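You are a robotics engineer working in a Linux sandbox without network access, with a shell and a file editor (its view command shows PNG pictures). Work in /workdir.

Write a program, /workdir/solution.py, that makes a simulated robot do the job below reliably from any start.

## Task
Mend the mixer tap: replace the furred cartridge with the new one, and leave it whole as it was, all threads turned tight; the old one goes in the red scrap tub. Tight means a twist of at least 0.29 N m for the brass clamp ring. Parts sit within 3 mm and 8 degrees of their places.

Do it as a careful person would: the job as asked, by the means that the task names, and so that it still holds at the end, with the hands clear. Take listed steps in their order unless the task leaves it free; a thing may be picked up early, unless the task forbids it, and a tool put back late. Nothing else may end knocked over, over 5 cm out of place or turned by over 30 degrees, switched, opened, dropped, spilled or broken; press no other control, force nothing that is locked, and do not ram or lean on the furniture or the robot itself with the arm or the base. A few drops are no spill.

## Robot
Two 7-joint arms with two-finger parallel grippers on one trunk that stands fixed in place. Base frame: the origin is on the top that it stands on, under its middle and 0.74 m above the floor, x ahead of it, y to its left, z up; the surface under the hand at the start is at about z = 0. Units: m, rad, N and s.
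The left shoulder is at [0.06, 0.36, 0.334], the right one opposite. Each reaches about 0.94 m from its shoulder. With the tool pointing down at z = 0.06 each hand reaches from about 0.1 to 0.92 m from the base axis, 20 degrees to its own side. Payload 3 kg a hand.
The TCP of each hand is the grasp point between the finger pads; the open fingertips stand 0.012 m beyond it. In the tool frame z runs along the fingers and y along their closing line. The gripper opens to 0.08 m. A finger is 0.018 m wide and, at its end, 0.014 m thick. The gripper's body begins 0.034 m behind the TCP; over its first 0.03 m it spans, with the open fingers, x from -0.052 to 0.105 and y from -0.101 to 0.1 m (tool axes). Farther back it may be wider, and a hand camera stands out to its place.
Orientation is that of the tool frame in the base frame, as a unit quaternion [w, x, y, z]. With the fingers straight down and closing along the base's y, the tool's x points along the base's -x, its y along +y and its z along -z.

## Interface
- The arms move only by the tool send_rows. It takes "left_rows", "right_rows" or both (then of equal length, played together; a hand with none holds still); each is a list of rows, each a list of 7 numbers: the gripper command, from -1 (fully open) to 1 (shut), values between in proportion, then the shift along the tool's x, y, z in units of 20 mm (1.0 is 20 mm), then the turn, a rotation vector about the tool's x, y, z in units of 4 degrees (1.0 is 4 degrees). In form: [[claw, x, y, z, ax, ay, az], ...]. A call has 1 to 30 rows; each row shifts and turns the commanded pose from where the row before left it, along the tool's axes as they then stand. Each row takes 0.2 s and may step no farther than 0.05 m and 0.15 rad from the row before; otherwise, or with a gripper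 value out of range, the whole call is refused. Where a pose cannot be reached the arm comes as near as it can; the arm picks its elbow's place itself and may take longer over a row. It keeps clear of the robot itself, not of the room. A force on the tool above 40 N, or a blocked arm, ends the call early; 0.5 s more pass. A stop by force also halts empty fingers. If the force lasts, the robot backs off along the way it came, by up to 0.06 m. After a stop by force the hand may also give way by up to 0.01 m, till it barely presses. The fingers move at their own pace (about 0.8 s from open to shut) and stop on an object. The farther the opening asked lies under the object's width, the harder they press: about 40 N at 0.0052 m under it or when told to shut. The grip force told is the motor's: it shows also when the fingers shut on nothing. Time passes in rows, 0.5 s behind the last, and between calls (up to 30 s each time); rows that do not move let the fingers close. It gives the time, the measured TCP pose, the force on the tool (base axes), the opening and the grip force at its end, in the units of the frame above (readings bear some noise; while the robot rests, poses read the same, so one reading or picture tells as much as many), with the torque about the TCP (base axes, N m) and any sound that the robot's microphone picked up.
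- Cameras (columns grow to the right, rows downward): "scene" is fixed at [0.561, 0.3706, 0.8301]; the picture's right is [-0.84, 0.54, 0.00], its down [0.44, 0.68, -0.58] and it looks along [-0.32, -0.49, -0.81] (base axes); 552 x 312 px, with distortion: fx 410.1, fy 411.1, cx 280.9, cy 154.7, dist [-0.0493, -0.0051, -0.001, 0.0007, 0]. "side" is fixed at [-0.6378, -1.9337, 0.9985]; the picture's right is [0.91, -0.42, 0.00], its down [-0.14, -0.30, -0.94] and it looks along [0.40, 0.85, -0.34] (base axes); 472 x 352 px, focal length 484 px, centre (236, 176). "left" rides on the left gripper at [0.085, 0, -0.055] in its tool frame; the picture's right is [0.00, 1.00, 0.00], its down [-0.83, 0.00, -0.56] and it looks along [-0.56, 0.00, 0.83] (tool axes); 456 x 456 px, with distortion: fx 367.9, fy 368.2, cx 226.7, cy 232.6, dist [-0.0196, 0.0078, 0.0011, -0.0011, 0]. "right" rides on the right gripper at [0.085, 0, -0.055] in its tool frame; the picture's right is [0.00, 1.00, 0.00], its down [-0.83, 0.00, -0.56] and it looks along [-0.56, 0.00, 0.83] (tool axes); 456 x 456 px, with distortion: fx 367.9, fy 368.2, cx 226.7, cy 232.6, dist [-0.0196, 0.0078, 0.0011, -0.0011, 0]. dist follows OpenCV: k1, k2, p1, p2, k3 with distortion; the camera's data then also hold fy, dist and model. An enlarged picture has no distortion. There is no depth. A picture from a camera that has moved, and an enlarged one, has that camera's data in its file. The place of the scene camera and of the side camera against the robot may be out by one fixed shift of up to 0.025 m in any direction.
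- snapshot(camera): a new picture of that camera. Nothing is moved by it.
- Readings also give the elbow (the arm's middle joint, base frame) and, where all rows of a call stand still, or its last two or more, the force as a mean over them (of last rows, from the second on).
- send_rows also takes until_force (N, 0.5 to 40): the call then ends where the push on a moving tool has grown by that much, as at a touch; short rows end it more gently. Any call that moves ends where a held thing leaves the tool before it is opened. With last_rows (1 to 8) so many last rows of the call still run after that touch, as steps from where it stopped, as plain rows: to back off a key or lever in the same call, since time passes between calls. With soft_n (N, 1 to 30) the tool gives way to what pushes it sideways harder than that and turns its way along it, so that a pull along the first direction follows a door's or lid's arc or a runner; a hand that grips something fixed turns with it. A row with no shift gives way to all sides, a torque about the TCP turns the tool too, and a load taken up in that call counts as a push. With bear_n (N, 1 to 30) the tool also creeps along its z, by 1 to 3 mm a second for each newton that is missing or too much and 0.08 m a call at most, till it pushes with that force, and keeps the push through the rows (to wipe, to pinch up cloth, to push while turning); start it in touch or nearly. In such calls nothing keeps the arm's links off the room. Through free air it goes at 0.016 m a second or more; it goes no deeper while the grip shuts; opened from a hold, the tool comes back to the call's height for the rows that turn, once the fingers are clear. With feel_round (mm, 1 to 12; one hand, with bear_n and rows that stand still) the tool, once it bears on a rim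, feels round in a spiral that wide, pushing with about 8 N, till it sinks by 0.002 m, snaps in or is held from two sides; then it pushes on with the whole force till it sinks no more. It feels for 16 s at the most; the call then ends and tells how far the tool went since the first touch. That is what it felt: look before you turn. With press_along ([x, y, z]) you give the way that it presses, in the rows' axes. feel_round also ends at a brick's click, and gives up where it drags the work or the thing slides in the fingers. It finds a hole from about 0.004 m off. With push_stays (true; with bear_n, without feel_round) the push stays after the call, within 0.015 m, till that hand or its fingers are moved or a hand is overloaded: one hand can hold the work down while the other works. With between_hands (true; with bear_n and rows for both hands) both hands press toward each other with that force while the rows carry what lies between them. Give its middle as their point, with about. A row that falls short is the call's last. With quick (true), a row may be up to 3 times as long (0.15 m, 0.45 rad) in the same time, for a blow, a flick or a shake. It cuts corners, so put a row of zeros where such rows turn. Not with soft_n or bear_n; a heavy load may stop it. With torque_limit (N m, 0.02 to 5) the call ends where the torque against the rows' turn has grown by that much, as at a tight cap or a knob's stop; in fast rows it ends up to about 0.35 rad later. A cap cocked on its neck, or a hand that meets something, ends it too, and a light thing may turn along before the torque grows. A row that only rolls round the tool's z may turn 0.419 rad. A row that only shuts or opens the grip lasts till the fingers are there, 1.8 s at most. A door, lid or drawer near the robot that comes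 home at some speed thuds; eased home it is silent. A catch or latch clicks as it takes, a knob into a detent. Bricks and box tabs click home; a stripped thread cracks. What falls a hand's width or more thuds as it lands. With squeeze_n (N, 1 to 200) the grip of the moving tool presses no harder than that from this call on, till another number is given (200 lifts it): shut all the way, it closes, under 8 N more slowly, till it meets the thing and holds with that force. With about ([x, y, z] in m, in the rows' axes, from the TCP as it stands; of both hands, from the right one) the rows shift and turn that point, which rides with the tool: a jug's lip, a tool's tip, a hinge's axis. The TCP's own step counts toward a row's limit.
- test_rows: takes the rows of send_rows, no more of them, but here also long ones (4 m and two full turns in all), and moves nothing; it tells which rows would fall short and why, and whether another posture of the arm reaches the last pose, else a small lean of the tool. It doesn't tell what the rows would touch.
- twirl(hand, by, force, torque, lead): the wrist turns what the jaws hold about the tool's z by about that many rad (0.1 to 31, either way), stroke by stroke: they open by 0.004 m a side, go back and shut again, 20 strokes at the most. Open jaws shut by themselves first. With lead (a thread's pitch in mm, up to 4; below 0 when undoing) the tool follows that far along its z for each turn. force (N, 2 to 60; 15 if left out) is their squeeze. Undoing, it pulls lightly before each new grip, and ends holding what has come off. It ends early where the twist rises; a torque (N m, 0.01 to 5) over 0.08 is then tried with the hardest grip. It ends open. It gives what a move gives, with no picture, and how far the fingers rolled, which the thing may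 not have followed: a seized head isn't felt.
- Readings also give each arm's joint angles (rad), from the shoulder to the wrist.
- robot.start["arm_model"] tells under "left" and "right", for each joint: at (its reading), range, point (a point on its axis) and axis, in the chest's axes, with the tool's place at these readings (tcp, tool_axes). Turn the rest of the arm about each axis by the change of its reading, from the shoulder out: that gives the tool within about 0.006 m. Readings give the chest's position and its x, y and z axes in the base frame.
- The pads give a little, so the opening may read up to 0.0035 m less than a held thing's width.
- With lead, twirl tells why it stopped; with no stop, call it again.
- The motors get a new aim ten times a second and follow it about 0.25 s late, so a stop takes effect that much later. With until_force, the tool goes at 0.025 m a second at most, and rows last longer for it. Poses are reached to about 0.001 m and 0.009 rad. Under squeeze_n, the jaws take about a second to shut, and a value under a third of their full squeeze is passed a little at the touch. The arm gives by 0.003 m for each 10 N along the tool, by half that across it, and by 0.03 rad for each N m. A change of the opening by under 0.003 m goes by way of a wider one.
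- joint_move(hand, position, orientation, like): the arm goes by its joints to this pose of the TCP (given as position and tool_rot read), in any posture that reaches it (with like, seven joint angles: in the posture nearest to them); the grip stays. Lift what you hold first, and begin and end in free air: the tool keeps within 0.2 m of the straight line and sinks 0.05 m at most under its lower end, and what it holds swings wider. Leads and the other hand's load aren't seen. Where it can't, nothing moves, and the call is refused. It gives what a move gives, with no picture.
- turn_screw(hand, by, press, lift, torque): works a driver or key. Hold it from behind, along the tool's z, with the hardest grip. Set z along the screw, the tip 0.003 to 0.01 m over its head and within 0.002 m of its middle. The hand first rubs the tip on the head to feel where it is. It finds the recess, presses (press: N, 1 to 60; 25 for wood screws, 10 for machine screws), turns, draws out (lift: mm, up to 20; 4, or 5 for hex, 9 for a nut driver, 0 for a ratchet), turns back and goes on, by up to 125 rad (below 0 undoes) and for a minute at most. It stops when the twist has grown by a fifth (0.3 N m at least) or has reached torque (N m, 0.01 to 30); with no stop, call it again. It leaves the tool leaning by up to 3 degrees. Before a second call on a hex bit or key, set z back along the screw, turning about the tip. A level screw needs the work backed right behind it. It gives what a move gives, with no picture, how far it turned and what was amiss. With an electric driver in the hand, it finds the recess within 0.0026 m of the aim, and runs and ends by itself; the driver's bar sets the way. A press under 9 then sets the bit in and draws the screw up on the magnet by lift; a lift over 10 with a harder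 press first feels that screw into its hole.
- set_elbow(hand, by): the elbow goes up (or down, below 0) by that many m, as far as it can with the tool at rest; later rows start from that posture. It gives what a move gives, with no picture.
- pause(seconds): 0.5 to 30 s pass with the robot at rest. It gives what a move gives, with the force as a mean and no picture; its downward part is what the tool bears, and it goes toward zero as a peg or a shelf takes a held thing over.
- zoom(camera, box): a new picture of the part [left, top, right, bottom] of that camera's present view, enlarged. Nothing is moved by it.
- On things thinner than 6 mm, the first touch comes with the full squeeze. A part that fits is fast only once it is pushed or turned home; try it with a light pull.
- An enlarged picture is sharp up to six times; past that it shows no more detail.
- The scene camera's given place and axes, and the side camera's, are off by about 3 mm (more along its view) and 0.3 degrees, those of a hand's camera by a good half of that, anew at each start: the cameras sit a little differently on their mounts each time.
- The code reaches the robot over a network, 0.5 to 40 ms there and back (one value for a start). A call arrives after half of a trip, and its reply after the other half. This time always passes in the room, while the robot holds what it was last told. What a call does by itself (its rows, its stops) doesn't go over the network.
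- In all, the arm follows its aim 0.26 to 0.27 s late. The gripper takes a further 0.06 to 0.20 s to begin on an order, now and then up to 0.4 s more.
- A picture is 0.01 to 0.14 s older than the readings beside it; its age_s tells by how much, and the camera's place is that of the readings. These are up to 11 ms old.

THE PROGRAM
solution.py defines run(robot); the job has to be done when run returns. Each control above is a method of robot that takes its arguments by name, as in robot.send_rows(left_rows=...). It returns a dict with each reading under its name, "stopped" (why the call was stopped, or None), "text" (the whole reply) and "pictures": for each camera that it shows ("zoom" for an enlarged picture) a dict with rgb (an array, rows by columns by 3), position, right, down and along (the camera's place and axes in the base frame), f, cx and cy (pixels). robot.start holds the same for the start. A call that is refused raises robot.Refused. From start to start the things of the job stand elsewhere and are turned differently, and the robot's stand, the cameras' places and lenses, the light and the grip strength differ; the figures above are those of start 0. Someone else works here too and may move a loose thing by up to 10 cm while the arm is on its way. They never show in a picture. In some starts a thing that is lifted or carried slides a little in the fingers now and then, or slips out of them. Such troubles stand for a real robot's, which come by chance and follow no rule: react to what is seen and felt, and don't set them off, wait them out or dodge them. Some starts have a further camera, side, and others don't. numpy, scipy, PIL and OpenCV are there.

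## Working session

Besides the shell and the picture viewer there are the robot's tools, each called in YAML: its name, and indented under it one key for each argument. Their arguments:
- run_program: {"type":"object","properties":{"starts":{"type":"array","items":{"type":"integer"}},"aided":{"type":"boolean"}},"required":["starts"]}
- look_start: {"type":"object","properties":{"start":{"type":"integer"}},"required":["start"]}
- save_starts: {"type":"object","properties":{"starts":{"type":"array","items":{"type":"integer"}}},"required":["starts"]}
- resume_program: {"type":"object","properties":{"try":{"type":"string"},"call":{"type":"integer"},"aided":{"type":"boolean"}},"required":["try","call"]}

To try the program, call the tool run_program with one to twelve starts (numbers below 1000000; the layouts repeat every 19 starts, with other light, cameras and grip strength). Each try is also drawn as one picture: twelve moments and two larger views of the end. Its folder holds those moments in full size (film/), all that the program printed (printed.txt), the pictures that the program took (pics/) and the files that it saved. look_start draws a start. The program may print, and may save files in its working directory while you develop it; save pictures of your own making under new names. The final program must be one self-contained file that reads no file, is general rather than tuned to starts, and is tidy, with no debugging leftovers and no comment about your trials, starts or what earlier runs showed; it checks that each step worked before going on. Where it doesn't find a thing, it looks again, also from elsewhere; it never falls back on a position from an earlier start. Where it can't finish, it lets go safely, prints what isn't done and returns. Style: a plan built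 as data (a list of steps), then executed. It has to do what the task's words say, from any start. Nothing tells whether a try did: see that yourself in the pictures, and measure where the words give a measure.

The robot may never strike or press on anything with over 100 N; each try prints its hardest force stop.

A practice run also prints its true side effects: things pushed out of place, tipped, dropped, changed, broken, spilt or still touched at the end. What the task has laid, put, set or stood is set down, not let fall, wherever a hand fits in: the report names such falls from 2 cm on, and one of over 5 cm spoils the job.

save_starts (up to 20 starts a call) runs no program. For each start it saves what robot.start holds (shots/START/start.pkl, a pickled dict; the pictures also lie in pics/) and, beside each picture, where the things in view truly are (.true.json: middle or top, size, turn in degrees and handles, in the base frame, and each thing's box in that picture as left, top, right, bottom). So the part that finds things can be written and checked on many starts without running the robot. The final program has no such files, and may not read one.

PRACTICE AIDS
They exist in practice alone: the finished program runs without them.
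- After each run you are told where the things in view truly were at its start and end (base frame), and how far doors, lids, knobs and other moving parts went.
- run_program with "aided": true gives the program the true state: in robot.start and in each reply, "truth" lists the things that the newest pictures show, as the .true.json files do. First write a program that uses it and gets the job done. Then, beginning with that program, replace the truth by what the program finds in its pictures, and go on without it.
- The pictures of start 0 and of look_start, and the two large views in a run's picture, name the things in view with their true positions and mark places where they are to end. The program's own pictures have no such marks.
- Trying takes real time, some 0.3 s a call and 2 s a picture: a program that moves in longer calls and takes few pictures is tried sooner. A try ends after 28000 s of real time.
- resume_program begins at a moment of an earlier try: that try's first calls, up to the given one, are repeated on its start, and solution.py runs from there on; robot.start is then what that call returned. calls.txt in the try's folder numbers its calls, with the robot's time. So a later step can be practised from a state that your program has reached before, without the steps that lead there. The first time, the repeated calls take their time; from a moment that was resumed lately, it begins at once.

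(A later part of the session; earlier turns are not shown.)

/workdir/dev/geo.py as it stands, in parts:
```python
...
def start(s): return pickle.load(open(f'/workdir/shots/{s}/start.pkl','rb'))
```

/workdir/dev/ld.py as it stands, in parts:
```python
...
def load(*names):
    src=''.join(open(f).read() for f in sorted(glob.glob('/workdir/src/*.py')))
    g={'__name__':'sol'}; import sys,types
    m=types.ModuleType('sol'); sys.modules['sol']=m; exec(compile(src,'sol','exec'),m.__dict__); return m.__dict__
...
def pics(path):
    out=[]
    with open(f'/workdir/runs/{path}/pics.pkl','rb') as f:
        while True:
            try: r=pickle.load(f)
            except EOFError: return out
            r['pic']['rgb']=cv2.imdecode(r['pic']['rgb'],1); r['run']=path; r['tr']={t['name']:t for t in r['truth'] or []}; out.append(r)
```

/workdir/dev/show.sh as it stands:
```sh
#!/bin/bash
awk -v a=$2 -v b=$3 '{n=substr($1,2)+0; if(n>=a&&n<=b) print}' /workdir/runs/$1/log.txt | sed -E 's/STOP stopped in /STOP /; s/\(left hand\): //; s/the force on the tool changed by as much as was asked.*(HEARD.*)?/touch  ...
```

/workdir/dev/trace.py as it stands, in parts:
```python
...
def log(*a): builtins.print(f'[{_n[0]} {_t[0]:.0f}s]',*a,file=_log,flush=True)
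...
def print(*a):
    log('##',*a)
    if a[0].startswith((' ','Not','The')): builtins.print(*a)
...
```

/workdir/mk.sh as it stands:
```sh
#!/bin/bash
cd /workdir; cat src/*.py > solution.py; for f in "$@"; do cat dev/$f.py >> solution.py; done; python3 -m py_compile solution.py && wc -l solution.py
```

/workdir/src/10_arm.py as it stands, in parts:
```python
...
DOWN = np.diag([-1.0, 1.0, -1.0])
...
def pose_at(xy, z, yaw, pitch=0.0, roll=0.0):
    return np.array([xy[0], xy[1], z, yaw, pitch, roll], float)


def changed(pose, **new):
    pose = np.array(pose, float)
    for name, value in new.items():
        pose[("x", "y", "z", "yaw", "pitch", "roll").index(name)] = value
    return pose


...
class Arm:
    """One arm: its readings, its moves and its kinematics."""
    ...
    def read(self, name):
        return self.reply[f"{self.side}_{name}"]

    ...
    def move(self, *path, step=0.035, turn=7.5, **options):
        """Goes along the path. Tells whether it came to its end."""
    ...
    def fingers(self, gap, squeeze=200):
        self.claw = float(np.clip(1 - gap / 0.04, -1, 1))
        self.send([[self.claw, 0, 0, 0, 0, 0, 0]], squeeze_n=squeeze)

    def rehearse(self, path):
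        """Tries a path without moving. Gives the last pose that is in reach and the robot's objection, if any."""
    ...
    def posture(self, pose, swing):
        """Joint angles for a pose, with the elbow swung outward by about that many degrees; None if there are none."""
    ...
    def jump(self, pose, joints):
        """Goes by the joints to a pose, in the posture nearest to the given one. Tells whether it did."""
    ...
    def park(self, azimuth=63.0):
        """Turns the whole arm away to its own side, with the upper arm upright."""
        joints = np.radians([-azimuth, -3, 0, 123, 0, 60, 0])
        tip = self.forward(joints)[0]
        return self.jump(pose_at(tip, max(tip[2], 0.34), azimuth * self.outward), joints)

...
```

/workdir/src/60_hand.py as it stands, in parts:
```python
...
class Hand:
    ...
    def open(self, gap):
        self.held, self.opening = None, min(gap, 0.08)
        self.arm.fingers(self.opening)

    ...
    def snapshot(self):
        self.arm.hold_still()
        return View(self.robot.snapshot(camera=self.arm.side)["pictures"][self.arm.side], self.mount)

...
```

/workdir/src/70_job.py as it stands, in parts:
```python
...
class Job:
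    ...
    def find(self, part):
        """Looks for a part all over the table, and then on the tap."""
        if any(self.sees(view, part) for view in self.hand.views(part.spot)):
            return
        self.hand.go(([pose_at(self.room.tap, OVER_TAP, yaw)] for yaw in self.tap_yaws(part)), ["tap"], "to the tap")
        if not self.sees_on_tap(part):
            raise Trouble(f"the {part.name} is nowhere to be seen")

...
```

```bash
cd /workdir && dev/show.sh 022_start4 150 212 200 | grep -v test: | tail -32; dev/show.sh 022_start4 208 1300 200 | grep -v test: | cut -c1-190 | head -60;  dev/show.sh 022_start4 208 230 200 | grep test: | head -8
```

```text
[179 197s] send 1 fingers [ 0.01 -0.2 0.1241] [-6. -0.1 0. ] F [-0.35, 0.22, -0.07] T 0.0 gap 0.0588 
[180 198s] send 6 [ 0.0098 -0.1998 0.1235] [-119.6 0.1 -0.4] F [0.5, -0.8, -0.2] T 0.02 gap 0.0588 q[ 0.7 0.6 0.9 2.1 -0.7 0.8 0. ] 
[181 199s] send 1 [ 0.0092 -0.2007 0.1235] [-119.1 0.1 -0.4] F [-0.1, 0.1, 0.4] T -0.03 gap 0.0588 
[182 200s] send 1 fingers [ 0.0095 -0.2008 0.1234] [-119.5 0.2 -0.3] F [0.22, -0.22, 0.14] T 0.05 gap 0.0485 ('gf', 30.1) 
[183 203s] send 11 [ 0.0108 -0.2001 0.1239] [-6. 0.1 -0.3] F [5.0, 4.1, 0.3] T -0.03 gap 0.0485 q[ 1.1 0.4 0.6 2.2 -0.4 0.6 1.8] 
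[184 205s] send 5 {'until_force': 8} [ 0.0108 -0.2001 0.1239] [-5.8 0.1 -0.3] F [-0.2, 0.4, -0.6] T 0.03 gap 0.0485 STOP row 5 touch 
[185 206s] send 1 fingers [ 0.0099 -0.2007 0.124 ] [-6.3 0.1 -0.2] F [0.07, 0.47, 0.04] T -0.02 gap 0.0595 
[186 207s] send 6 [ 0.0088 -0.201 0.1236] [-120.3 0.4 -0.5] F [-0.5, 1.3, 0.3] T -0.03 gap 0.0595 q[ 0.8 0.6 0.9 2.1 -0.7 0.8 0. ] 
[187 208s] send 1 [ 0.0076 -0.2009 0.1249] [-119.8 0.3 -0.1] F [-0.6, -0.2, 0.2] T 0.03 gap 0.0595 
[188 209s] send 1 [ 0.0097 -0.2005 0.1248] [-119.1 -0.1 -0.2] F [0.1, 0.4, -0.9] T -0.03 gap 0.0595 
[189 210s] send 1 fingers [ 0.0098 -0.2004 0.1246] [-119.1 0. -0.3] F [0.15, 0.01, 0.08] T 0.04 gap 0.0483 ('gf', 29.2) 
[190 213s] send 11 [ 0.0105 -0.2002 0.1251] [-5.7 0.1 -0.1] F [0.4, 0.3, 0.5] T 0.04 gap 0.0481 q[ 1.1 0.4 0.5 2.2 -0.4 0.6 1.8] 
[191 215s] send 5 {'until_force': 8} [ 0.0105 -0.2002 0.1251] [-6. 0.1 -0.1] F [2.5, 4.0, 1.4] T 0.02 gap 0.0481 STOP row 5 touch 
[192 216s] send 1 fingers [ 0.0105 -0.2001 0.125 ] [-6. 0.1 -0.1] F [0.22, 0.25, -0.22] T 0.0 gap 0.0592 
[193 218s] send 6 [ 0.0096 -0.201 0.1249] [-119.6 0.3 0. ] F [-0.1, -0.2, -0.3] T 0.01 gap 0.0592 q[ 0.8 0.6 0.9 2.1 -0.7 0.7 0. ] 
[194 219s] send 1 [ 0.0093 -0.2016 0.1256] [-119.4 0.4 -0. ] F [1.1, -0.1, -0.4] T 0.01 gap 0.0592 
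[195 220s] send 1 [ 0.0089 -0.2008 0.1248] [-119.3 -0.1 -0.1] F [0.0, 0.2, 0.6] T 0.02 gap 0.0592 
[196 220s] send 1 [ 0.0104 -0.2008 0.1248] [-118.8 -0. -0.2] F [-0.5, 0.3, 0.3] T 0.01 gap 0.0592 
[197 222s] send 1 fingers [ 0.0097 -0.2006 0.1258] [-118.9 -0.1 -0.2] F [-0.53, 0.2, 0.26] T 0.05 gap 0.0475 ('gf', 30.3) 
[198 225s] send 11 [ 0.0106 -0.2 0.126 ] [-5.6 -0.2 0. ] F [1.2, 4.3, 3.4] T 0.01 gap 0.0477 q[ 1.1 0.4 0.5 2.2 -0.3 0.6 1.8] 
[199 226s] send 5 {'until_force': 8} [ 0.0106 -0.2 0.126 ] [-5.8 -0.2 -0.1] F [0.1, 0.0, -0.7] T 0.05 gap 0.0477 STOP row 5 touch 
[200 227s] send 1 fingers [ 0.0098 -0.1994 0.1261] [-5.8 -0.2 -0.1] F [0.17, 0.16, -0.28] T 0.0 gap 0.0593 
[201 229s] send 6 [ 0.0104 -0.2003 0.1266] [-119.6 -0.3 -0.2] F [-0.3, -0.3, -0.1] T 0.05 gap 0.0593 q[ 0.8 0.5 0.9 2.1 -0.6 0.7 -0. ] 
[202 230s] send 1 [ 0.0095 -0.1994 0.1255] [-119.1 -0.3 -0.2] F [0.6, 0.0, 0.6] T -0.01 gap 0.0593 
[203 230s] send 1 [ 0.0095 -0.2011 0.1256] [-119.1 0.2 -0.1] F [1.0, -0.7, 0.2] T 0.01 gap 0.0593 
[204 232s] send 1 fingers [ 0.0095 -0.201 0.1266] [-119.2 0.2 -0.1] F [0.06, -0.03, 0.16] T -0.04 gap 0.0475 ('gf', 30.1) 
[205 234s] send 11 [ 0.0109 -0.2005 0.1269] [-6. 0.2 0.1] F [3.2, 2.7, 3.4] T 0.07 gap 0.0475 q[ 1.1 0.4 0.5 2.2 -0.3 0.6 1.8] 
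[206 236s] send 5 {'until_force': 8} [ 0.0105 -0.2006 0.13 ] [-6.1 0.2 0.2] F [2.0, 1.5, -2.4] T 0.07 gap 0.0475 
[207 238s] send 10 {'until_force': 25} [ 0.0094 -0.2017 0.1463] [-6.4 0.2 0.1] F [0.1, -0.7, -0.3] T 0.0 gap 0.0475 
[208 239s] send 3 [ 0.0094 -0.2017 0.1461] [-6.4 0.2 0.1] F [-0.8, -0.2, -0.3] T -0.02 gap 0.0475 
[208 239s] ## a pose was out of reach
[209 240s] send 11 {'until_force': 20} [ 0.0094 -0.2017 0.1462] [-6.4 0.2 0.1] F [0.1, -1.1, 0.3] T 0.01 gap 0.0475 
[208 239s] send 3 [ 0.0094 -0.2017 0.1461] [-6.4 0.2 0.1] F [-0.8, -0.2, -0.3] T -0.02 gap 0.0475 
[208 239s] ## a pose was out of reach
[209 240s] send 11 {'until_force': 20} [ 0.0094 -0.2017 0.1462] [-6.4 0.2 0.1] F [0.1, -1.1, 0.3] T 0.01 gap 0.0475 
[461 240s] ## no way to a free place
[462 255s] send 11 {'until_force': 20} [ 0.0094 -0.2017 0.1461] [-6.4 0.2 0.1] F [-0.6, 0.6, -0.5] T 0.05 gap 0.0475 
[714 255s] ## no way to a free place
[715 273s] send 11 {'until_force': 20} [ 0.0094 -0.2017 0.1462] [-6.4 0.2 0.1] F [-0.8, -0.3, -1.1] T 0.0 gap 0.0475 
[967 273s] ## no way to a free place
[968 288s] send 11 {'until_force': 20} [ 0.0098 -0.2017 0.1509] [-6.4 0.2 0.1] F [-0.6, 0.5, -0.3] T 0.06 gap 0.0475 
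[1220 288s] ## no way to a free place
[1221 305s] send 10 {'until_force': 20} [ 0.0099 -0.201 0.1982] [-6.3 0.2 0.1] F [0.9, -0.3, 0.2] T -0.02 gap 0.0475 
[1224 314s] send 27 [0.2983 0.1803 0.079 ] [-46.4 -0.1 0.2] F [0.0, 0.6, -0.8] T 0.02 gap 0.0471 q[ 0.1 -0. 0.6 3. 0.1 0.2 -0.3] 
[1225 315s] send 2 [0.2983 0.1804 0.0788] [-46.9 -0. 0.3] F [-0.3, 0.18, -0.36] T 0.03 gap 0.0471 
[1226 315s] measure_in_hand brass clamp ring shift [-0.7 0. 0.7] seen 0.99 true [-0.1 0.1 0.3] 53.6 tilt 0
[1227 318s] send 11 {'until_force': 3.0} [0.2986 0.1811 0.0225] [-46.9 -0. 0.3] F [-0.6, -0.9, -1.3] T -0.04 gap 0.0471 
[1228 320s] send 14 {'until_force': 3.0} [0.2999 0.1811 0.0172] [-46.9 -0. 0.3] F [0.8, 0.7, 3.0] T 0.0 gap 0.0471 STOP row 8 touch 
[1229 321s] send 1 fingers [0.2998 0.1811 0.0171] [-46.9 -0. 0.3] F [0.31, -0.07, 0.58] T 0.01 gap 0.065 
[1230 322s] send 3 [0.2996 0.1816 0.0285] [-46.9 -0. 0.3] F [0.5, -0.3, -0.2] T 0.02 gap 0.065 
[1231 323s] send 3 [0.2997 0.1824 0.0651] [-46.9 0. 0.1] F [0.0, -0.3, -0.6] T 0.02 gap 0.065 
[1231 323s] ## put the furred cartridge in the scrap tub
[1232 324s] send 1 fingers [0.2997 0.1824 0.0651] [-46.9 0. 0.1] F [0.06, 0.08, 0.14] T -0.03 gap 0.044 
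[1235 330s] send 24 [ 0.0108 -0.2023 0.2018] [-64.7 0.2 0. ] F [-1.2, -1.1, 2.0] T -0.05 gap 0.044 q[ 0.6 0.4 1.1 2.1 -0.5 0.9 0.9] 
[1236 331s] send 3 [ 0.0103 -0.2018 0.1732] [-64.8 0. -0.2] F [0.6, 0.5, 0.1] T 0.01 gap 0.044 
[1237 332s] send 1 [ 0.0098 -0.2005 0.1714] [-65.3 0. -0.2] F [0.4, -0.3, -0.2] T -0.01 gap 0.044 
[1238 334s] send 8 {'until_force': 4} [ 0.0101 -0.2007 0.1316] [-65.3 0. -0.2] F [0.3, 0.2, -0.1] T -0.02 gap 0.044 
[1239 335s] send 1 [ 0.0102 -0.2008 0.133 ] [-65.3 -0.1 -0.1] F [1.2, -0.6, -0.1] T 0.0 gap 0.044 
[1240 337s] send 1 fingers [ 0.0098 -0.2008 0.1327] [-65. 0.1 -0.1] F [0.04, 0.15, 0.11] T 0.0 gap 0.023 ('gf', 29.5) 
[1241 339s] send 10 {'until_force': 25} [ 0.0096 -0.1999 0.1532] [-65. 0. 0.] F [0.3, 0.2, -0.1] T -0.02 gap 0.023 
[1242 340s] send 3 [ 0.0098 -0.2 0.1637] [-65. 0.1 0.1] F [0.0, 1.0, -0.7] T 0.01 gap 0.023 
[1243 341s] send 3 [ 0.0092 -0.1997 0.1996] [-65. 0.1 0.1] F [-0.3, 0.6, -0.7] T 0.02 gap 0.023 
[1245 344s] send 13 [ 0.3005 -0.0515 0.2806] [-59.4 18.9 0.2] F [-0.4, 0.1, -0.6] T 0.01 gap 0.023 q[-0.4 0.3 1.5 2.1 -0.2 1.3 0.2] 
[1246 345s] send 2 [ 0.3004 -0.0515 0.2809] [-59.4 18.9 0.2] F [-0.21, 0.06, -0.53] T 0.04 gap 0.023 
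[1247 345s] find_tub [ 0.2951 -0.042 0. 96.2415] [0.295, -0.04, 0.02]
[1249 348s] send 8 [ 0.2953 -0.0436 0.1173] [-59.7 -0.3 0. ] F [-0.1, 0.4, -0.4] T -0.01 gap 0.023 q[-0.1 0.4 1. 2.5 -0.6 0.5 0.4] 
[1250 349s] send 2 [ 0.2953 -0.0436 0.1171] [-59.6 -0.1 0.1] F [0.13, 0.32, -0.53] T 0.0 gap 0.023 
[1252 350s] send 2 [ 0.2953 -0.0436 0.1171] [-59.6 -0.1 0.1] F [-0.13, -0.13, -0.4] T -0.01 gap 0.023 
[1253 350s] measure_in_hand furred cartridge shift [-0.8 0. 0.2] seen 0.9 true [ 0.1 0.9 -0.8] 0.3 tilt 0
[1254 352s] send 11 {'until_force': 3.0} [ 0.2957 -0.0423 0.0632] [-59.6 -0.1 0.1] F [-1.1, 0.9, -0.5] T 0.02 gap 0.023 
[1255 355s] send 14 {'until_force': 3.0} [ 0.2956 -0.042 0.0556] [-59.6 -0.1 0.1] F [0.5, -0.6, 1.0] T 0.01 gap 0.023 STOP row 10 touch 
[1256 356s] send 2 [ 0.2957 -0.042 0.0556] [-59.6 -0.1 0.1] F [0.02, -0.41, 0.71] T 0.03 gap 0.023 
[1258 357s] send 1 fingers [ 0.2958 -0.0417 0.0555] [-59.6 -0.1 0.1] F [0.0, 0.1, -0.05] T -0.03 gap 0.042 
[1259 358s] send 3 [ 0.2961 -0.0416 0.0678] [-59.6 -0.1 0.1] F [-0.1, -0.2, -0.2] T 0.0 gap 0.042 
[1260 359s] send 4 [ 0.2954 -0.041 0.128 ] [-59.6 -0.2 0.1] F [-1.0, 0.5, -0.3] T -0.01 gap 0.042 
[1260 359s] ## look at the new cartridge
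[1262 362s] send 11 [ 0.1233 -0.1371 0.2788] [-82.8 18.9 0.2] F [0.8, 1.0, 0.0] T 0.01 gap 0.042 q[-0.6 -0.2 2. 2. 0.2 1.4 -0.2] 
[1263 363s] send 2 [ 0.1233 -0.1371 0.2788] [-82.8 18.9 0.2] F [0.12, 0.03, -0.07] T -0.02 gap 0.042 
[1265 363s] measure new cartridge [ 0.1218 -0.1237 0. 44. ] seen 0.99 was [ 0.121 -0.1236 0. 0. ] true (array([ 0.123, -0.122, 0. , 43. ]), 0)
[1265 363s] ## fit the new cartridge
[1266 365s] send 1 fingers [ 0.1233 -0.1371 0.2788] [-82.8 18.9 0.2] F [-0.22, 0.14, -0.15] T -0.02 gap 0.0479 
[1267 367s] join 0 [ 0.1226 -0.1355 0.2793] [-82.8 18.9 0.2] F [0.9, 1.1, 0.2] T 0.02 gap 0.0479 q[ 0.2 0.5 1.4 2. -0.5 1.4 0.4] 
[1269 369s] send 8 [ 0.1212 -0.1246 0.1418] [-102.9 0.2 -0.3] F [0.5, 0.2, -0.3] T -0.03 gap 0.0479 q[ 0.1 0.6 1.3 2.4 -0.9 0.8 0.3] 
[1270 370s] send 2 [ 0.1212 -0.1245 0.1417] [-102.9 0.2 -0. ] F [-0.2, -0.01, -0.17] T -0.02 gap 0.0479 
[1272 370s] measure new cartridge [ 0.122 -0.1232 0. 43. ] seen 0.98 was [ 0.1218 -0.1237 0. 44. ] true (array([ 0.123, -0.122, 0. , 43. ]), 0)
[1273 373s] send 6 [ 0.1208 -0.1235 0.09 ] [-102.9 0.2 -0. ] F [-0.1, 0.3, 0.3] T -0.03 gap 0.0479 q[ 0.3 0.7 1.1 2.4 -1. 0.7 0.3] 
[1274 373s] send 1 [ 0.1224 -0.1236 0.0909] [-102.9 0.2 -0. ] F [-1.0, -0.2, 0.0] T 0.0 gap 0.0479 
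[1275 375s] send 8 {'until_force': 4} [ 0.1218 -0.1222 0.0521] [-102.9 0.2 -0. ] F [-0.1, 0.2, -0.3] T 0.02 gap 0.0479 
[1276 376s] send 1 [ 0.1229 -0.1227 0.0523] [-102.3 -0.4 -0.2] F [0.2, -0.5, 0.3] T 0.02 gap 0.0479 
[1277 377s] send 1 [ 0.1219 -0.1237 0.0518] [-102.9 0.2 -0. ] F [0.0, 0.4, -0.8] T -0.02 gap 0.0479 
[1278 378s] send 1 fingers [ 0.122 -0.1237 0.0518] [-102.9 0.2 -0. ] F [0.04, -0.01, 0.25] T -0.03 gap 0.023 ('gf', 29.5) 
[1279 379s] send 3 [ 0.1222 -0.124 0.0641] [-102.9 0.2 -0. ] F [-0.2, 0.9, -0.8] T 0.03 gap 0.023 
[210 240s] test: fall short: row 1, 2, 11 (row 1: the arm would meet the other arm; short by 0.054 m and 0.0 rad; another posture of the arm reache
[211 240s] test: fall short: row 1, 2 (row 1: the arm would meet the other arm; short by 0.054 m and 0.0 rad; another posture of the arm reaches th
[212 240s] test: fall short: row 1 (row 1: the arm would meet the other arm; short by 0.054 m and 0.0 rad; another posture of the arm reaches the l
[213 240s] test: fall short: row 1, 2, 3, 4, 5, 6, 7, 8, 9, 10, 11, 12, 13, 14, 15, 16 (row 1: the arm would meet the other arm; short by 0.054 m a
[214 240s] test: fall short: row 1, 12, 13, 14, 15, 16, 17, 18 (row 1: the arm would meet the other arm; short by 0.054 m and 0.0 rad; another post
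[215 240s] test: fall short: row 1, 2, 22 (row 1: the arm would meet the other arm; short by 0.054 m and 0.0 rad; another posture of the arm reache
[216 240s] test: fall short: row 1, 20, 21 (row 1: the arm would meet the other arm; short by 0.054 m and 0.0 rad; another posture of the arm reach
[217 240s] test: fall short: row 1, 2, 3, 4, 5, 6, 7, 8, 9, 10, 11, 12, 13, 14, 15, 16, 17, 23, 24 (row 1: the arm would meet the other arm; short 
```

```bash
cd /workdir && dev/show.sh 022_start23 328 580 200 | grep -v test: | head -40; dev/show.sh 022_start23 345 580 200 | grep test: | cut -d' ' -f3- | sed -E 's/[0-9.]+/N/g' | sort | uniq -c | sort -rn | head
```

```text
[328 350s] measure_on_tap new cartridge rise 1.3 seen 0.92 true (array([ 0.011, -0.2 , 0.081, 1. ]), 0)
[328 350s] ## set the brass clamp ring on its thread
[329 352s] send 1 fingers [ 0.0108 -0.1988 0.1982] [-145.4 0.1 -0.1] F [0.06, -0.11, 0.2] T 0.01 gap 0.0708 
[333 359s] send 29 [0.1812 0.12 0.0817] [-63.9 -0.1 -0.1] F [0.5, -0.2, -0.6] T -0.03 gap 0.0708 q[-0. -0.7 1.6 3. 1.5 0.7 -0.9] 
[334 360s] send 2 [0.181 0.1198 0.0816] [-63.9 -0.1 -0.1] F [0.11, -0.02, -0.11] T 0.02 gap 0.0708 
[336 360s] measure brass clamp ring [ 0.1794 0.1194 0. -62.451 ] seen 1.0 was [ 0.1793 0.1196 0. -62.451 ] true (array([ 0.179, 0.12 , 0. , 47. ]), 0)
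[337 362s] MOVED brass clamp ring [0.179, 0.12, 0.008] -> [0.195, 0.181, 0.008] 131.0 tilt 0
[337 362s] send 6 [0.1812 0.1187 0.0301] [-63.9 -0.1 -0.1] F [0.4, 0.2, 0.8] T 0.01 gap 0.0708 q[-0.3 -0.8 2. 2.9 1.7 0.7 -1.1] 
[338 362s] send 1 [0.18 0.12 0.0337] [-63.9 -0.2 -0.1] F [-0.6, -0.1, 0.5] T -0.02 gap 0.0708 
[339 364s] send 4 {'until_force': 4} [0.1802 0.1199 0.0154] [-63.9 -0.2 -0.1] F [0.6, 0.5, 0.6] T 0.01 gap 0.0708 
[340 365s] send 1 [0.1793 0.1193 0.0166] [-63.3 -0.2 -0.1] F [0.1, -0.1, 0.1] T 0.04 gap 0.0708 
[341 366s] send 1 fingers [0.1793 0.1193 0.0165] [-63.3 -0.2 -0.1] F [-0.22, -0.05, 0.1] T 0.03 gap 0.0001 ('gf', 33.3) 
[341 366s] ## the fingers did not find the brass clamp ring
[342 368s] send 1 fingers [0.1793 0.1192 0.0165] [-63.3 -0.2 -0.1] F [-0.18, -0.11, -0.14] T 0.0 gap 0.0706 
[343 374s] send 30 {'until_force': 20} [0.1799 0.1188 0.1674] [-63.3 -0.2 -0.1] F [0.6, -0.8, -0.2] T 0.01 gap 0.0706 
[344 376s] send 7 {'until_force': 20} [0.1796 0.1191 0.2012] [-63.3 -0.2 -0.1] F [-0.8, -0.4, -0.1] T 0.04 gap 0.0706 
[346 378s] send 6 [0.1853 0.1079 0.2808] [-63.3 19.1 0.3] F [-0.4, -0.2, 0.0] T 0.0 gap 0.0706 q[ 0.1 -1. 0.9 2.7 0.6 1.6 -0.6] 
[347 379s] send 2 [0.1854 0.1081 0.2808] [-63.4 18.9 0.2] F [0.07, 0.13, -0.17] T -0.01 gap 0.0706 
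[349 379s] measure brass clamp ring [ 0.1951 0.181 0. -62.451 ] seen 1.0 was [ 0.1794 0.1194 0. -62.451 ] true (array([ 0.195, 0.181, 0. , 41. ]), 0)
[350 380s] send 1 fingers [0.1854 0.1081 0.2808] [-63.4 18.9 0.2] F [0.21, -0.11, 0.08] T 0.0 gap 0.0706 
[351 384s] join 0 [0.1853 0.1083 0.2795] [-63.8 19. -0.2] F [-0.2, 0.9, -0.4] T 0.0 gap 0.0706 q[-1.2 0.8 2.3 2.7 -0.4 1.4 0.5] 
[465 390s] send 9 [ 0.2394 -0.1001 0.3202] [-68.4 0.3 -0.1] F [0.7, -0.7, -1.0] T 0.0 gap 0.0706 q[-0.8 0.3 2. 2.3 -0.3 1.1 0.3] 
[466 391s] join 0 [ 0.2394 -0.0997 0.3201] [-68.6 0.1 0.1] F [0.1, -0.2, 0.9] T 0.0 gap 0.0706 q[-0.5 0.6 1.9 2.2 -0.6 1.2 0.4] 
[578 391s] ## no way to the brass clamp ring
[579 395s] send 1 fingers [ 0.2393 -0.0998 0.3202] [-68.6 0.2 0. ] F [-0.14, -0.02, -0.18] T 0.01 gap 0.0797 
[580 396s] send 1 fingers [ 0.2393 -0.0998 0.3201] [-68.6 0.2 0. ] F [-0.04, -0.14, -0.05] T 0.0 gap 0.0708 
     64 test: fall short: row N, N, N, N, N, N (row N: the arm would meet the robot's body; short by N m and N rad; another posture
     50 test: fall short: row N, N, N, N, N, N, N (row N: the arm would meet the robot's body; short by N m and N rad; another pos
     23 test: fall short: row N, N, N, N, N, N, N (row N: the arm would meet the robot's body; short by N m and N rad; another post
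     16 test: fall short: row N, N, N, N, N, N (row N: joint N, N at its end (N is at the shoulder); short by N m and N rad; anothe
     15 test: fall short: row N, N, N, N, N, N, N (row N: joint N, N at its end (N is at the shoulder); short by N m and N rad; an
     13 test: fall short: row N, N, N, N, N, N (row N: the arm would meet the robot's body; short by N m and N rad; another posture 
      5 test: fall short: row N, N, N, N, N, N, N, N, N, N (row N: joint N, N at its end (N is at the shoulder); short by N m and
      5 test: fall short: row N, N, N, N, N, N, N (row N: the arm would meet the robot's body; short by N m and N rad; another posture
      5 test: fall short: row N, N, N, N, N, N, N (row N: joint N, N at its end (N is at the shoulder); short by N m and N rad; ano
      4 test: fall short: row N, N, N, N, N, N, N (row N: the arm would meet the robot's body; short by N m and N rad; another posture o
```

```bash
cd /workdir && cat > /tmp/a.py <<'E'
exec(open('dev/vis.py').read())
import types
st=pickle.load(open('shots/0/start.pkl','rb'))
rb=types.SimpleNamespace(start=st)
L,Rr=Arm(rb,'left'),Arm(rb,'right')
print(L.low,L.high)
def pose_of(turn,at): return np.r_[at,Rotation.from_matrix(turn@DOWN).as_euler('ZYX',degrees=True)]
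for c in ((0.34,0,0.38),(0.4,0,0.4)):
  for spin in (-90,-45,0,45,90):
    out=[]
    for arm in (L,Rr):
        z=np.array([0,-arm.outward,0.]); x=Rotation.from_rotvec(np.radians(spin)*np.array([0,1,0])).apply([0,0,1.]); T=np.column_stack([x,np.cross(z,x),z])
        p=pose_of(T,c); q=arm.posture(p,35); out.append((p[3:].round(),None if q is None else q.round(1)))
    print(c,spin,out)
E
python3 /tmp/a.py 2>&1 | grep -v Warn; ls shots | head -30; cat dev/x1.py | head -30
```

```text
[-2.86 -1.73 -2.86  0.1  -2.86 -0.58 -3.65] [2.86 1.73 2.86 3.04 2.86 3.12 2.08]
(0.34, 0, 0.38) -90 [(array([  0.,   0., -90.]), array([-1.5,  0.7,  2.2,  2.7,  1.9,  0.6, -1.1])), (array([ 0.,  0., 90.]), array([-1.5,  0.7,  2.2,  2.7,  1.9,  0.6, -1.1]))]
(0.34, 0, 0.38) -45 [(array([  0.,  45., -90.]), array([-1.5,  0.7,  2.2,  2.7,  1.9,  0.6, -0.3])), (array([ 0., 45., 90.]), array([-1.5,  0.7,  2.2,  2.7,  1.9,  0.6, -0.3]))]
(0.34, 0, 0.38) 0 [(array([90., 90.,  0.]), array([-1.5,  0.7,  2.2,  2.7,  1.9,  0.6,  0.5])), (array([-90.,  90.,   0.]), array([-1.5,  0.7,  2.2,  2.7,  1.9,  0.6,  0.5]))]
(0.34, 0, 0.38) 45 [(array([180.,  45.,  90.]), array([-1.5,  0.7,  2.2,  2.7,  1.9,  0.6,  1.3])), (array([-180.,   45.,  -90.]), array([-1.5,  0.7,  2.2,  2.7,  1.9,  0.6,  1.3]))]
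(0.34, 0, 0.38) 90 [(array([180.,   0.,  90.]), array([-1.5,  0.8,  2.2,  2.7,  1.9,  0.6,  2. ])), (array([-180.,    0.,  -90.]), array([-1.5,  0.8,  2.2,  2.7,  1.9,  0.6,  2. ]))]
(0.4, 0, 0.4) -90 [(array([  0.,   0., -90.]), array([-1.5,  0.7,  2.1,  2.6,  1.7,  0.7, -0.9])), (array([ 0.,  0., 90.]), array([-1.5,  0.7,  2.1,  2.6,  1.7,  0.7, -0.9]))]
(0.4, 0, 0.4) -45 [(array([  0.,  45., -90.]), array([-1.5,  0.7,  2.1,  2.6,  1.7,  0.7, -0.2])), (array([ 0., 45., 90.]), array([-1.5,  0.7,  2.1,  2.6,  1.7,  0.7, -0.2]))]
(0.4, 0, 0.4) 0 [(array([90., 90.,  0.]), array([-1.5,  0.7,  2.1,  2.6,  1.7,  0.7,  0.6])), (array([-90.,  90.,   0.]), array([-1.5,  0.7,  2.1,  2.6,  1.7,  0.7,  0.6]))]
(0.4, 0, 0.4) 45 [(array([180.,  45.,  90.]), array([-1.5,  0.7,  2.1,  2.6,  1.7,  0.7,  1.4])), (array([-180.,   45.,  -90.]), array([-1.5,  0.7,  2.1,  2.6,  1.7,  0.7,  1.4]))]
(0.4, 0, 0.4) 90 [(array([180.,   0.,  90.]), None), (array([-180.,    0.,  -90.]), None)]
0
1
10
11
12
13
14
15
16
17
18
2
3
4
5
6
7
8
9
def run(robot):
    r=R(robot,1); a=Arm(r,'left'); a.claw=1; L='mixer lever'
    a.fingers(0.06); a.move(changed(a.aim,z=0.2),step=0.01); r.tr(L)
    a.fingers(0.0); a.settle(changed(a.aim,x=0.06,y=-0.2,z=0.185))
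    for k in range(16):
        a.move(changed(a.aim,z=a.aim[2]-0.001)); a.hold_still(2)
        if a.force[2]>16: break
    a.move(changed(a.aim,z=0.2),step=0.005); a.fingers(0.06); r.tr(L)
    a.settle(changed(a.aim,x=0.06,y=-0.2,z=0.153)); a.fingers(0.0); r.tr(L)
    for k in range(6):
        a.move(changed(a.aim,yaw=a.aim[3]+3)); a.hold_still(2); r.tr(L)
    for k in range(6):
        a.move(changed(a.aim,yaw=a.aim[3]-3)); a.hold_still(2); r.tr(L)
    for k in range(10):
        a.move(changed(a.aim,z=a.aim[2]+0.0007)); a.hold_still(2)
    r.tr(L)
```

look_start:
  start: 4

```text
time: 0.0
left_position: [0.4829, -0.0473, 0.396]
left_tool_rot: [0.0, 0.0, 1.0, 0.0]
left_ft_force: [0.0, 0.6, 0.7]
left_wrist_torque: [-0.02, 0.05, 0.0]
left_finger_gap: 0.0799
left_finger_force: 0.1
left_joint angles: [0.616, 0.084, 0.157, 1.799, -0.014, 1.26, 0.777]
left_elbow: [0.1396, 0.2863, 0.6417]
right_position: [0.4515, -0.4676, 0.4082]
right_tool_rot: [0.0, 0.0, 1.0, 0.0]
right_ft_force: [-0.1, -0.4, 0.2]
right_wrist_torque: [-0.03, 0.0, 0.01]
right_finger_gap: 0.0802
right_finger_force: 0.0
right_joint angles: [-0.215, -0.482, -0.045, 2.358, -0.021, 1.265, -0.248]
right_elbow: [-0.0124, -0.3494, 0.651]
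chest position: [0.0001, -0.0001, 0.334]
chest axes: [[1.0, 0.0, 0.0], [0.0, 1.0, 0.0], [0.0, 0.0, 1.0]]
pictures: runs/023_start4/pics/000_scene.png, runs/023_start4/pics/000_right.png, runs/023_start4/pics/000_left.png, runs/023_start4/pics/000_side.png
```

```bash
cd /workdir && python3 -c "
from PIL import Image
a=Image.open('runs/023_start4/pics/000_scene.png'); b=Image.open('runs/023_start4/pics/000_side.png'); c=Image.open('runs/022_start23/film.png')
print(a.size,b.size,c.size)
import pickle,sys
sys.path.insert(0,'dev'); from ld import *
P=[r for r in pics('022_start23') if r['kind']=='snapshot'][:3]
im=Image.new('RGB',(1380,820)); im.paste(a,(0,0)); im.paste(b,(700,0))
for i,r in enumerate(P): im.paste(Image.fromarray(r['pic']['rgb']),(460*i,360)); print(r['pose'])
im.save('/tmp/m.png')"
```

```text
(552, 312) (472, 352) (1280, 1000)
[  0.3647       0.0852       0.491      -44.85935804  27.88036527
  -0.11452669]
[  0.2191      -0.131        0.4921     -80.2038023   26.03144136
  -0.15206674]
[ 1.29000000e-02 -1.97700000e-01  2.70700000e-01 -4.47344981e+01
  9.93218784e+00  8.49780905e-03]
```

View /tmp/m.png

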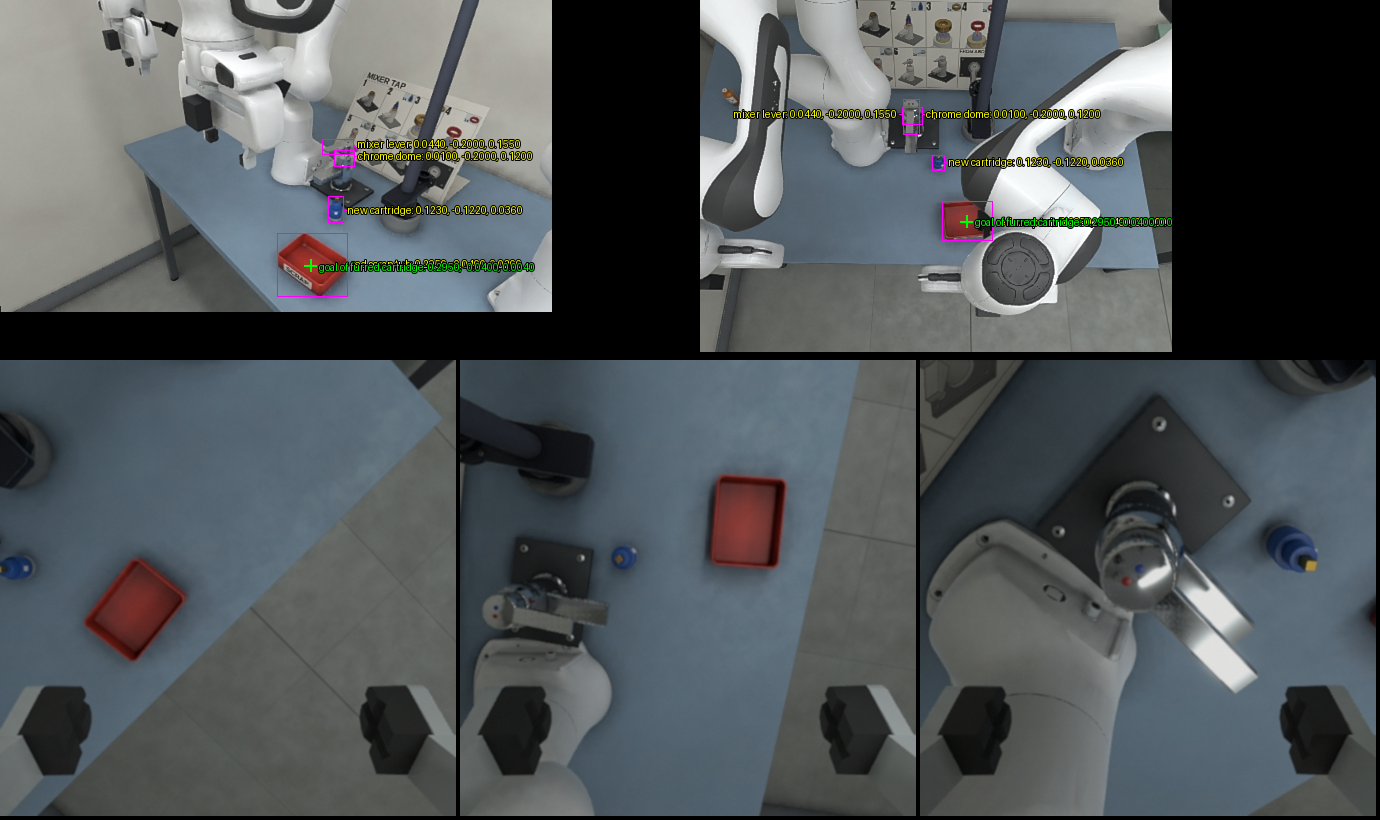

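```bash
cd /workdir && cat > dev/x1.py <<'E'
def pose_of(turn,at): return np.r_[at,Rotation.from_matrix(turn@DOWN).as_euler('ZYX',degrees=True)]
def run(robot):
    r=R(robot,4); a=Arm(r,'left'); b=Arm(r,'right'); log(b.park())
    xy=(0.27,0.1)
    for pitch,yaws in ((-25,(-50,-100,-140,0)),(-35,(-50,-100,0)),(-45,(-50,-100,0)),(45,(-140,-170,40,-200)),(55,(-140,-170,40,-200)),(65,(-140,-170,40,-200)),(75,(-140,-170,40,-200))):
        for yaw in yaws:
            p=pose_at(xy,0.3,yaw,0); 
            path=[p,changed(p,z=0.15,pitch=pitch),changed(p,z=0.01,pitch=pitch)]
            if not pitch in(-25,45) or yaw!=yaws[0]: pass
            else: a.move(changed(a.aim,z=0.3)); a.move(changed(a.aim,pitch=0)); a.jump(p,a.posture(p,35))
            t=a.rehearse(path)[1]; log('pitch',pitch,'yaw',yaw,t[t.find('fall short'):][:150])
            if not t:
                a.fingers(0.045); a.move(*path[:2]); a.move(changed(a.aim,z=0.075),step=0.01); a.move(path[2],step=0.003,until_force=3); log('TOUCH',pitch,a.pose,a.read('wrist_torque')); 
                a.move(changed(a.aim,z=0.15)); a.move(p); break
    c=np.array((0.28,0,0.36))
    def face(arm,spin,back):
        z=np.array([0,-arm.outward,0.]); x=Rotation.from_rotvec(np.radians(spin)*np.array([0,1,0])).apply([0,0,1.])
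        return pose_of(np.column_stack([x,np.cross(z,x),z]),c-back*z)
    for sa,sb,w in ((-45,45,0.035),(-30,30,0.042)):
        a.fingers(w); b.fingers(w+0.016)
        for arm,s,back in ((a,sa,0),(b,sb,0.08)):
            p=face(arm,s,back); q=arm.posture(p,35); log('jump',p,q,arm.jump(p,q) if q is not None else None)
        for back in (0.04,0.02,0.01,0,-0.008):
            t=b.rehearse([face(b,sb,back)])[1]; log(back,t[t.find('fall short'):][:200]); log(b.move(face(b,sb,back),step=0.004,until_force=4),b.pose,b.stopped)
        b.fingers(w); log(b.gap,b.force); r.snapshot(camera='scene'); r.snapshot(camera='side'); r.snapshot(camera='left')
        a.fingers(w+0.016); log(a.move(face(a,sa,0.08),step=0.004,until_force=4),a.pose,a.stopped)
        b.move(face(b,sb,0.08))
E
./mk.sh xhead x1
```

```text
1543 solution.py
```

run_program:
  starts: [4]
  aided: true

```text
start 4: the program ran to its end; ended at 125 s after 89 calls; force stops 0; side effects: none; picture: runs/024_start4/film.png
truly, at the start (base frame, m): new cartridge middle [0.123, -0.122, 0.036], turned 133.0 degrees; chrome dome middle [0.01, -0.2, 0.12], turned 90.0 degrees; mixer lever middle [0.044, -0.2, 0.155], turned 90.0 degrees; red scrap tub top [0.295, -0.04, 0.004], turned -84.0 degrees; red scrap tub middle [0.295, -0.04, 0.02], turned 96.0 degrees
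truly, at the end (base frame, m): new cartridge middle [0.123, -0.122, 0.036], turned 133.0 degrees; chrome dome middle [0.01, -0.2, 0.12], turned 90.0 degrees; mixer lever middle [0.044, -0.2, 0.155], turned 90.0 degrees; red scrap tub top [0.295, -0.04, 0.004], turned -84.0 degrees; red scrap tub middle [0.295, -0.04, 0.02], turned 96.0 degrees
```

```bash
cd /workdir && grep -v '^send' runs/024_start4/log.txt | cut -c1-260; ls runs/024_start4/pics
```

```text
join 0  [ 0.4828 -0.0476  0.396 ] [0. 0. 0.] F [0.6, -0.1, 0.5] T [-0.02, 0.02, -0.03] gap 0.0799  
True
join 0  [0.2702 0.1002 0.3001] [-49.8  -0.2   0.2] F [-0.1, 0.2, -0.4] T [0.03, 0.01, -0.03] gap 0.0799  
pitch -25 yaw -50 fall short: row 4, 5, 6, 7 (row 4: the arm would meet the robot's body; short by 0.01 m and 0.035 rad; another posture of the arm reaches the last pos
pitch -25 yaw -100 fall short: row 15, 16, 17 (row 15: the arm would meet the robot's body; short by 0.01 m and 0.035 rad; another posture of the arm reaches the last po
pitch -25 yaw -140 
TOUCH -25 [   0.2693    0.099     0.0147 -140.0011  -24.8007   -0.0573] [-0.02, 0.05, -0.02]
pitch -35 yaw -50 fall short: row 23, 24, 25, 26, 27 (row 23: the arm would meet the robot's body; short by 0.022 m and 0.087 rad; another posture of the arm reaches th
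pitch -35 yaw -100 fall short: row 14, 15, 16, 17 (row 14: the arm would meet the robot's body; short by 0.018 m and 0.07 rad; another posture of the arm reaches the las
pitch -35 yaw 0 fall short: row 23, 24, 25 (row 23: joint 3, 7 at its end (1 is at the shoulder); short by 0.017 m and 0.07 rad; another posture of the arm reaches th
pitch -45 yaw -50 fall short: row 23, 24, 25, 26, 27, 28, 29 (row 23: the arm would meet the robot's body; short by 0.013 m and 0.07 rad; no clear posture reaches the l
pitch -45 yaw -100 fall short: row 14, 15, 16, 17, 18, 19 (row 14: the arm would meet the robot's body; short by 0.007 m and 0.035 rad; another posture of the arm reache
pitch -45 yaw 0 fall short: row 23, 24, 25, 26 (row 23: joint 3, 7 at its end (1 is at the shoulder); short by 0.01 m and 0.052 rad; another posture of the arm reache
join 0  [0.27   0.1    0.2996] [-140.1    0.     0. ] F [-0.3, 0.8, -0.5] T [0.0, -0.03, -0.02] gap 0.045  
pitch 45 yaw -140 
TOUCH 45 [   0.2703    0.0997    0.026  -139.7741   44.7631    0.2447] [0.0, 0.0, -0.01]
pitch 55 yaw -140 
TOUCH 55 [   0.27      0.0998    0.0334 -140.3486   55.047    -0.3075] [-0.12, -0.02, -0.08]
pitch 65 yaw -140 
TOUCH 65 [   0.2687    0.1003    0.0403 -140.0338   65.1481    0.    ] [-0.03, 0.03, -0.02]
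pitch 75 yaw -140 
TOUCH 75 [   0.27      0.1003    0.047  -139.6734   75.0068    0.2765] [-0.07, 0.0, 0.01]
join 0  [0.28   0.0003 0.3597] [ -0.1  45.1 -90.2] F [0.5, -0.3, 0.1] T [-0.03, 0.02, 0.0] gap 0.0349  
jump [  0.28   0.     0.36   0.    45.   -90.  ] [-1.5453  0.8051  2.3187  2.865   2.0805  0.5969 -0.4606] True
join 0  [0.2799 0.0002 0.3598] [ -0.1  45.1 -90.2] F [0.1, 0.0, -0.4] T [0.01, 0.01, 0.04] gap 0.0349  
jump [   0.28   -0.08    0.36 -180.     45.    -90.  ] [-1.3343  1.5876  1.8262  2.7362  2.7442 -0.1952 -0.1498] True
0.04 
True [   0.2802   -0.0398    0.3595 -180.0186   44.7911  -89.8324] 
0.02 
True [   0.2795   -0.0204    0.3592 -180.0186   44.7911  -89.8324] 
0.01 
True [   0.2803   -0.0098    0.3593 -180.0186   44.7911  -89.8324] 
0 
True [   0.2802    0.0005    0.3592 -180.0186   44.7911  -89.8324] 
-0.008 
True [   0.2802    0.0085    0.36   -180.1862   44.8222  -89.8138] 
0.0351 [0.17 0.01 0.01]
True [  0.2797   0.0802   0.3603  -0.088   45.0775 -90.212 ] 
join 0  [ 0.2805 -0.0001  0.3597] [ -0.2  60.1 -90.2] F [-0.5, -0.1, -0.7] T [-0.02, 0.04, 0.02] gap 0.0418  
jump [  0.28   0.     0.36   0.    60.   -90.  ] [-1.5513  0.8009  2.3242  2.8657  2.0801  0.6019 -0.1949] True
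join 0  [0.2805 0.     0.3596] [ -0.2  60.  -90.2] F [0.3, -0.5, 0.7] T [0.0, -0.01, -0.01] gap 0.0418  
jump [   0.28   -0.08    0.36 -180.     60.    -90.  ] [-1.3337  1.5776  1.7961  2.7263  2.8323 -0.1947 -0.5256] True
0.04 
True [   0.2804   -0.0395    0.36   -180.       60.0929  -90.    ] 
0.02 
True [   0.2798   -0.019     0.3597 -180.       60.0929  -90.    ] 
0.01 
True [   0.2797   -0.01      0.36   -180.       60.0929  -90.    ] 
0 
True [   0.2802   -0.0004    0.3599 -180.       60.0929  -90.    ] 
-0.008 
True [   0.281     0.0082    0.3601 -180.       60.0929  -90.    ] 
0.0421 [0.31 0.   0.14]
True [  0.2794   0.0799   0.3594  -0.2212  59.982  -90.2212] 
000_left.json
000_left.png
000_right.json
000_right.png
000_scene.json
000_scene.png
000_side.json
000_side.png
077_scene.json
077_scene.png
078_side.json
078_side.png
079_left.json
079_left.png
101_scene.json
101_scene.png
102_side.json
102_side.png
103_left.json
103_left.png
```

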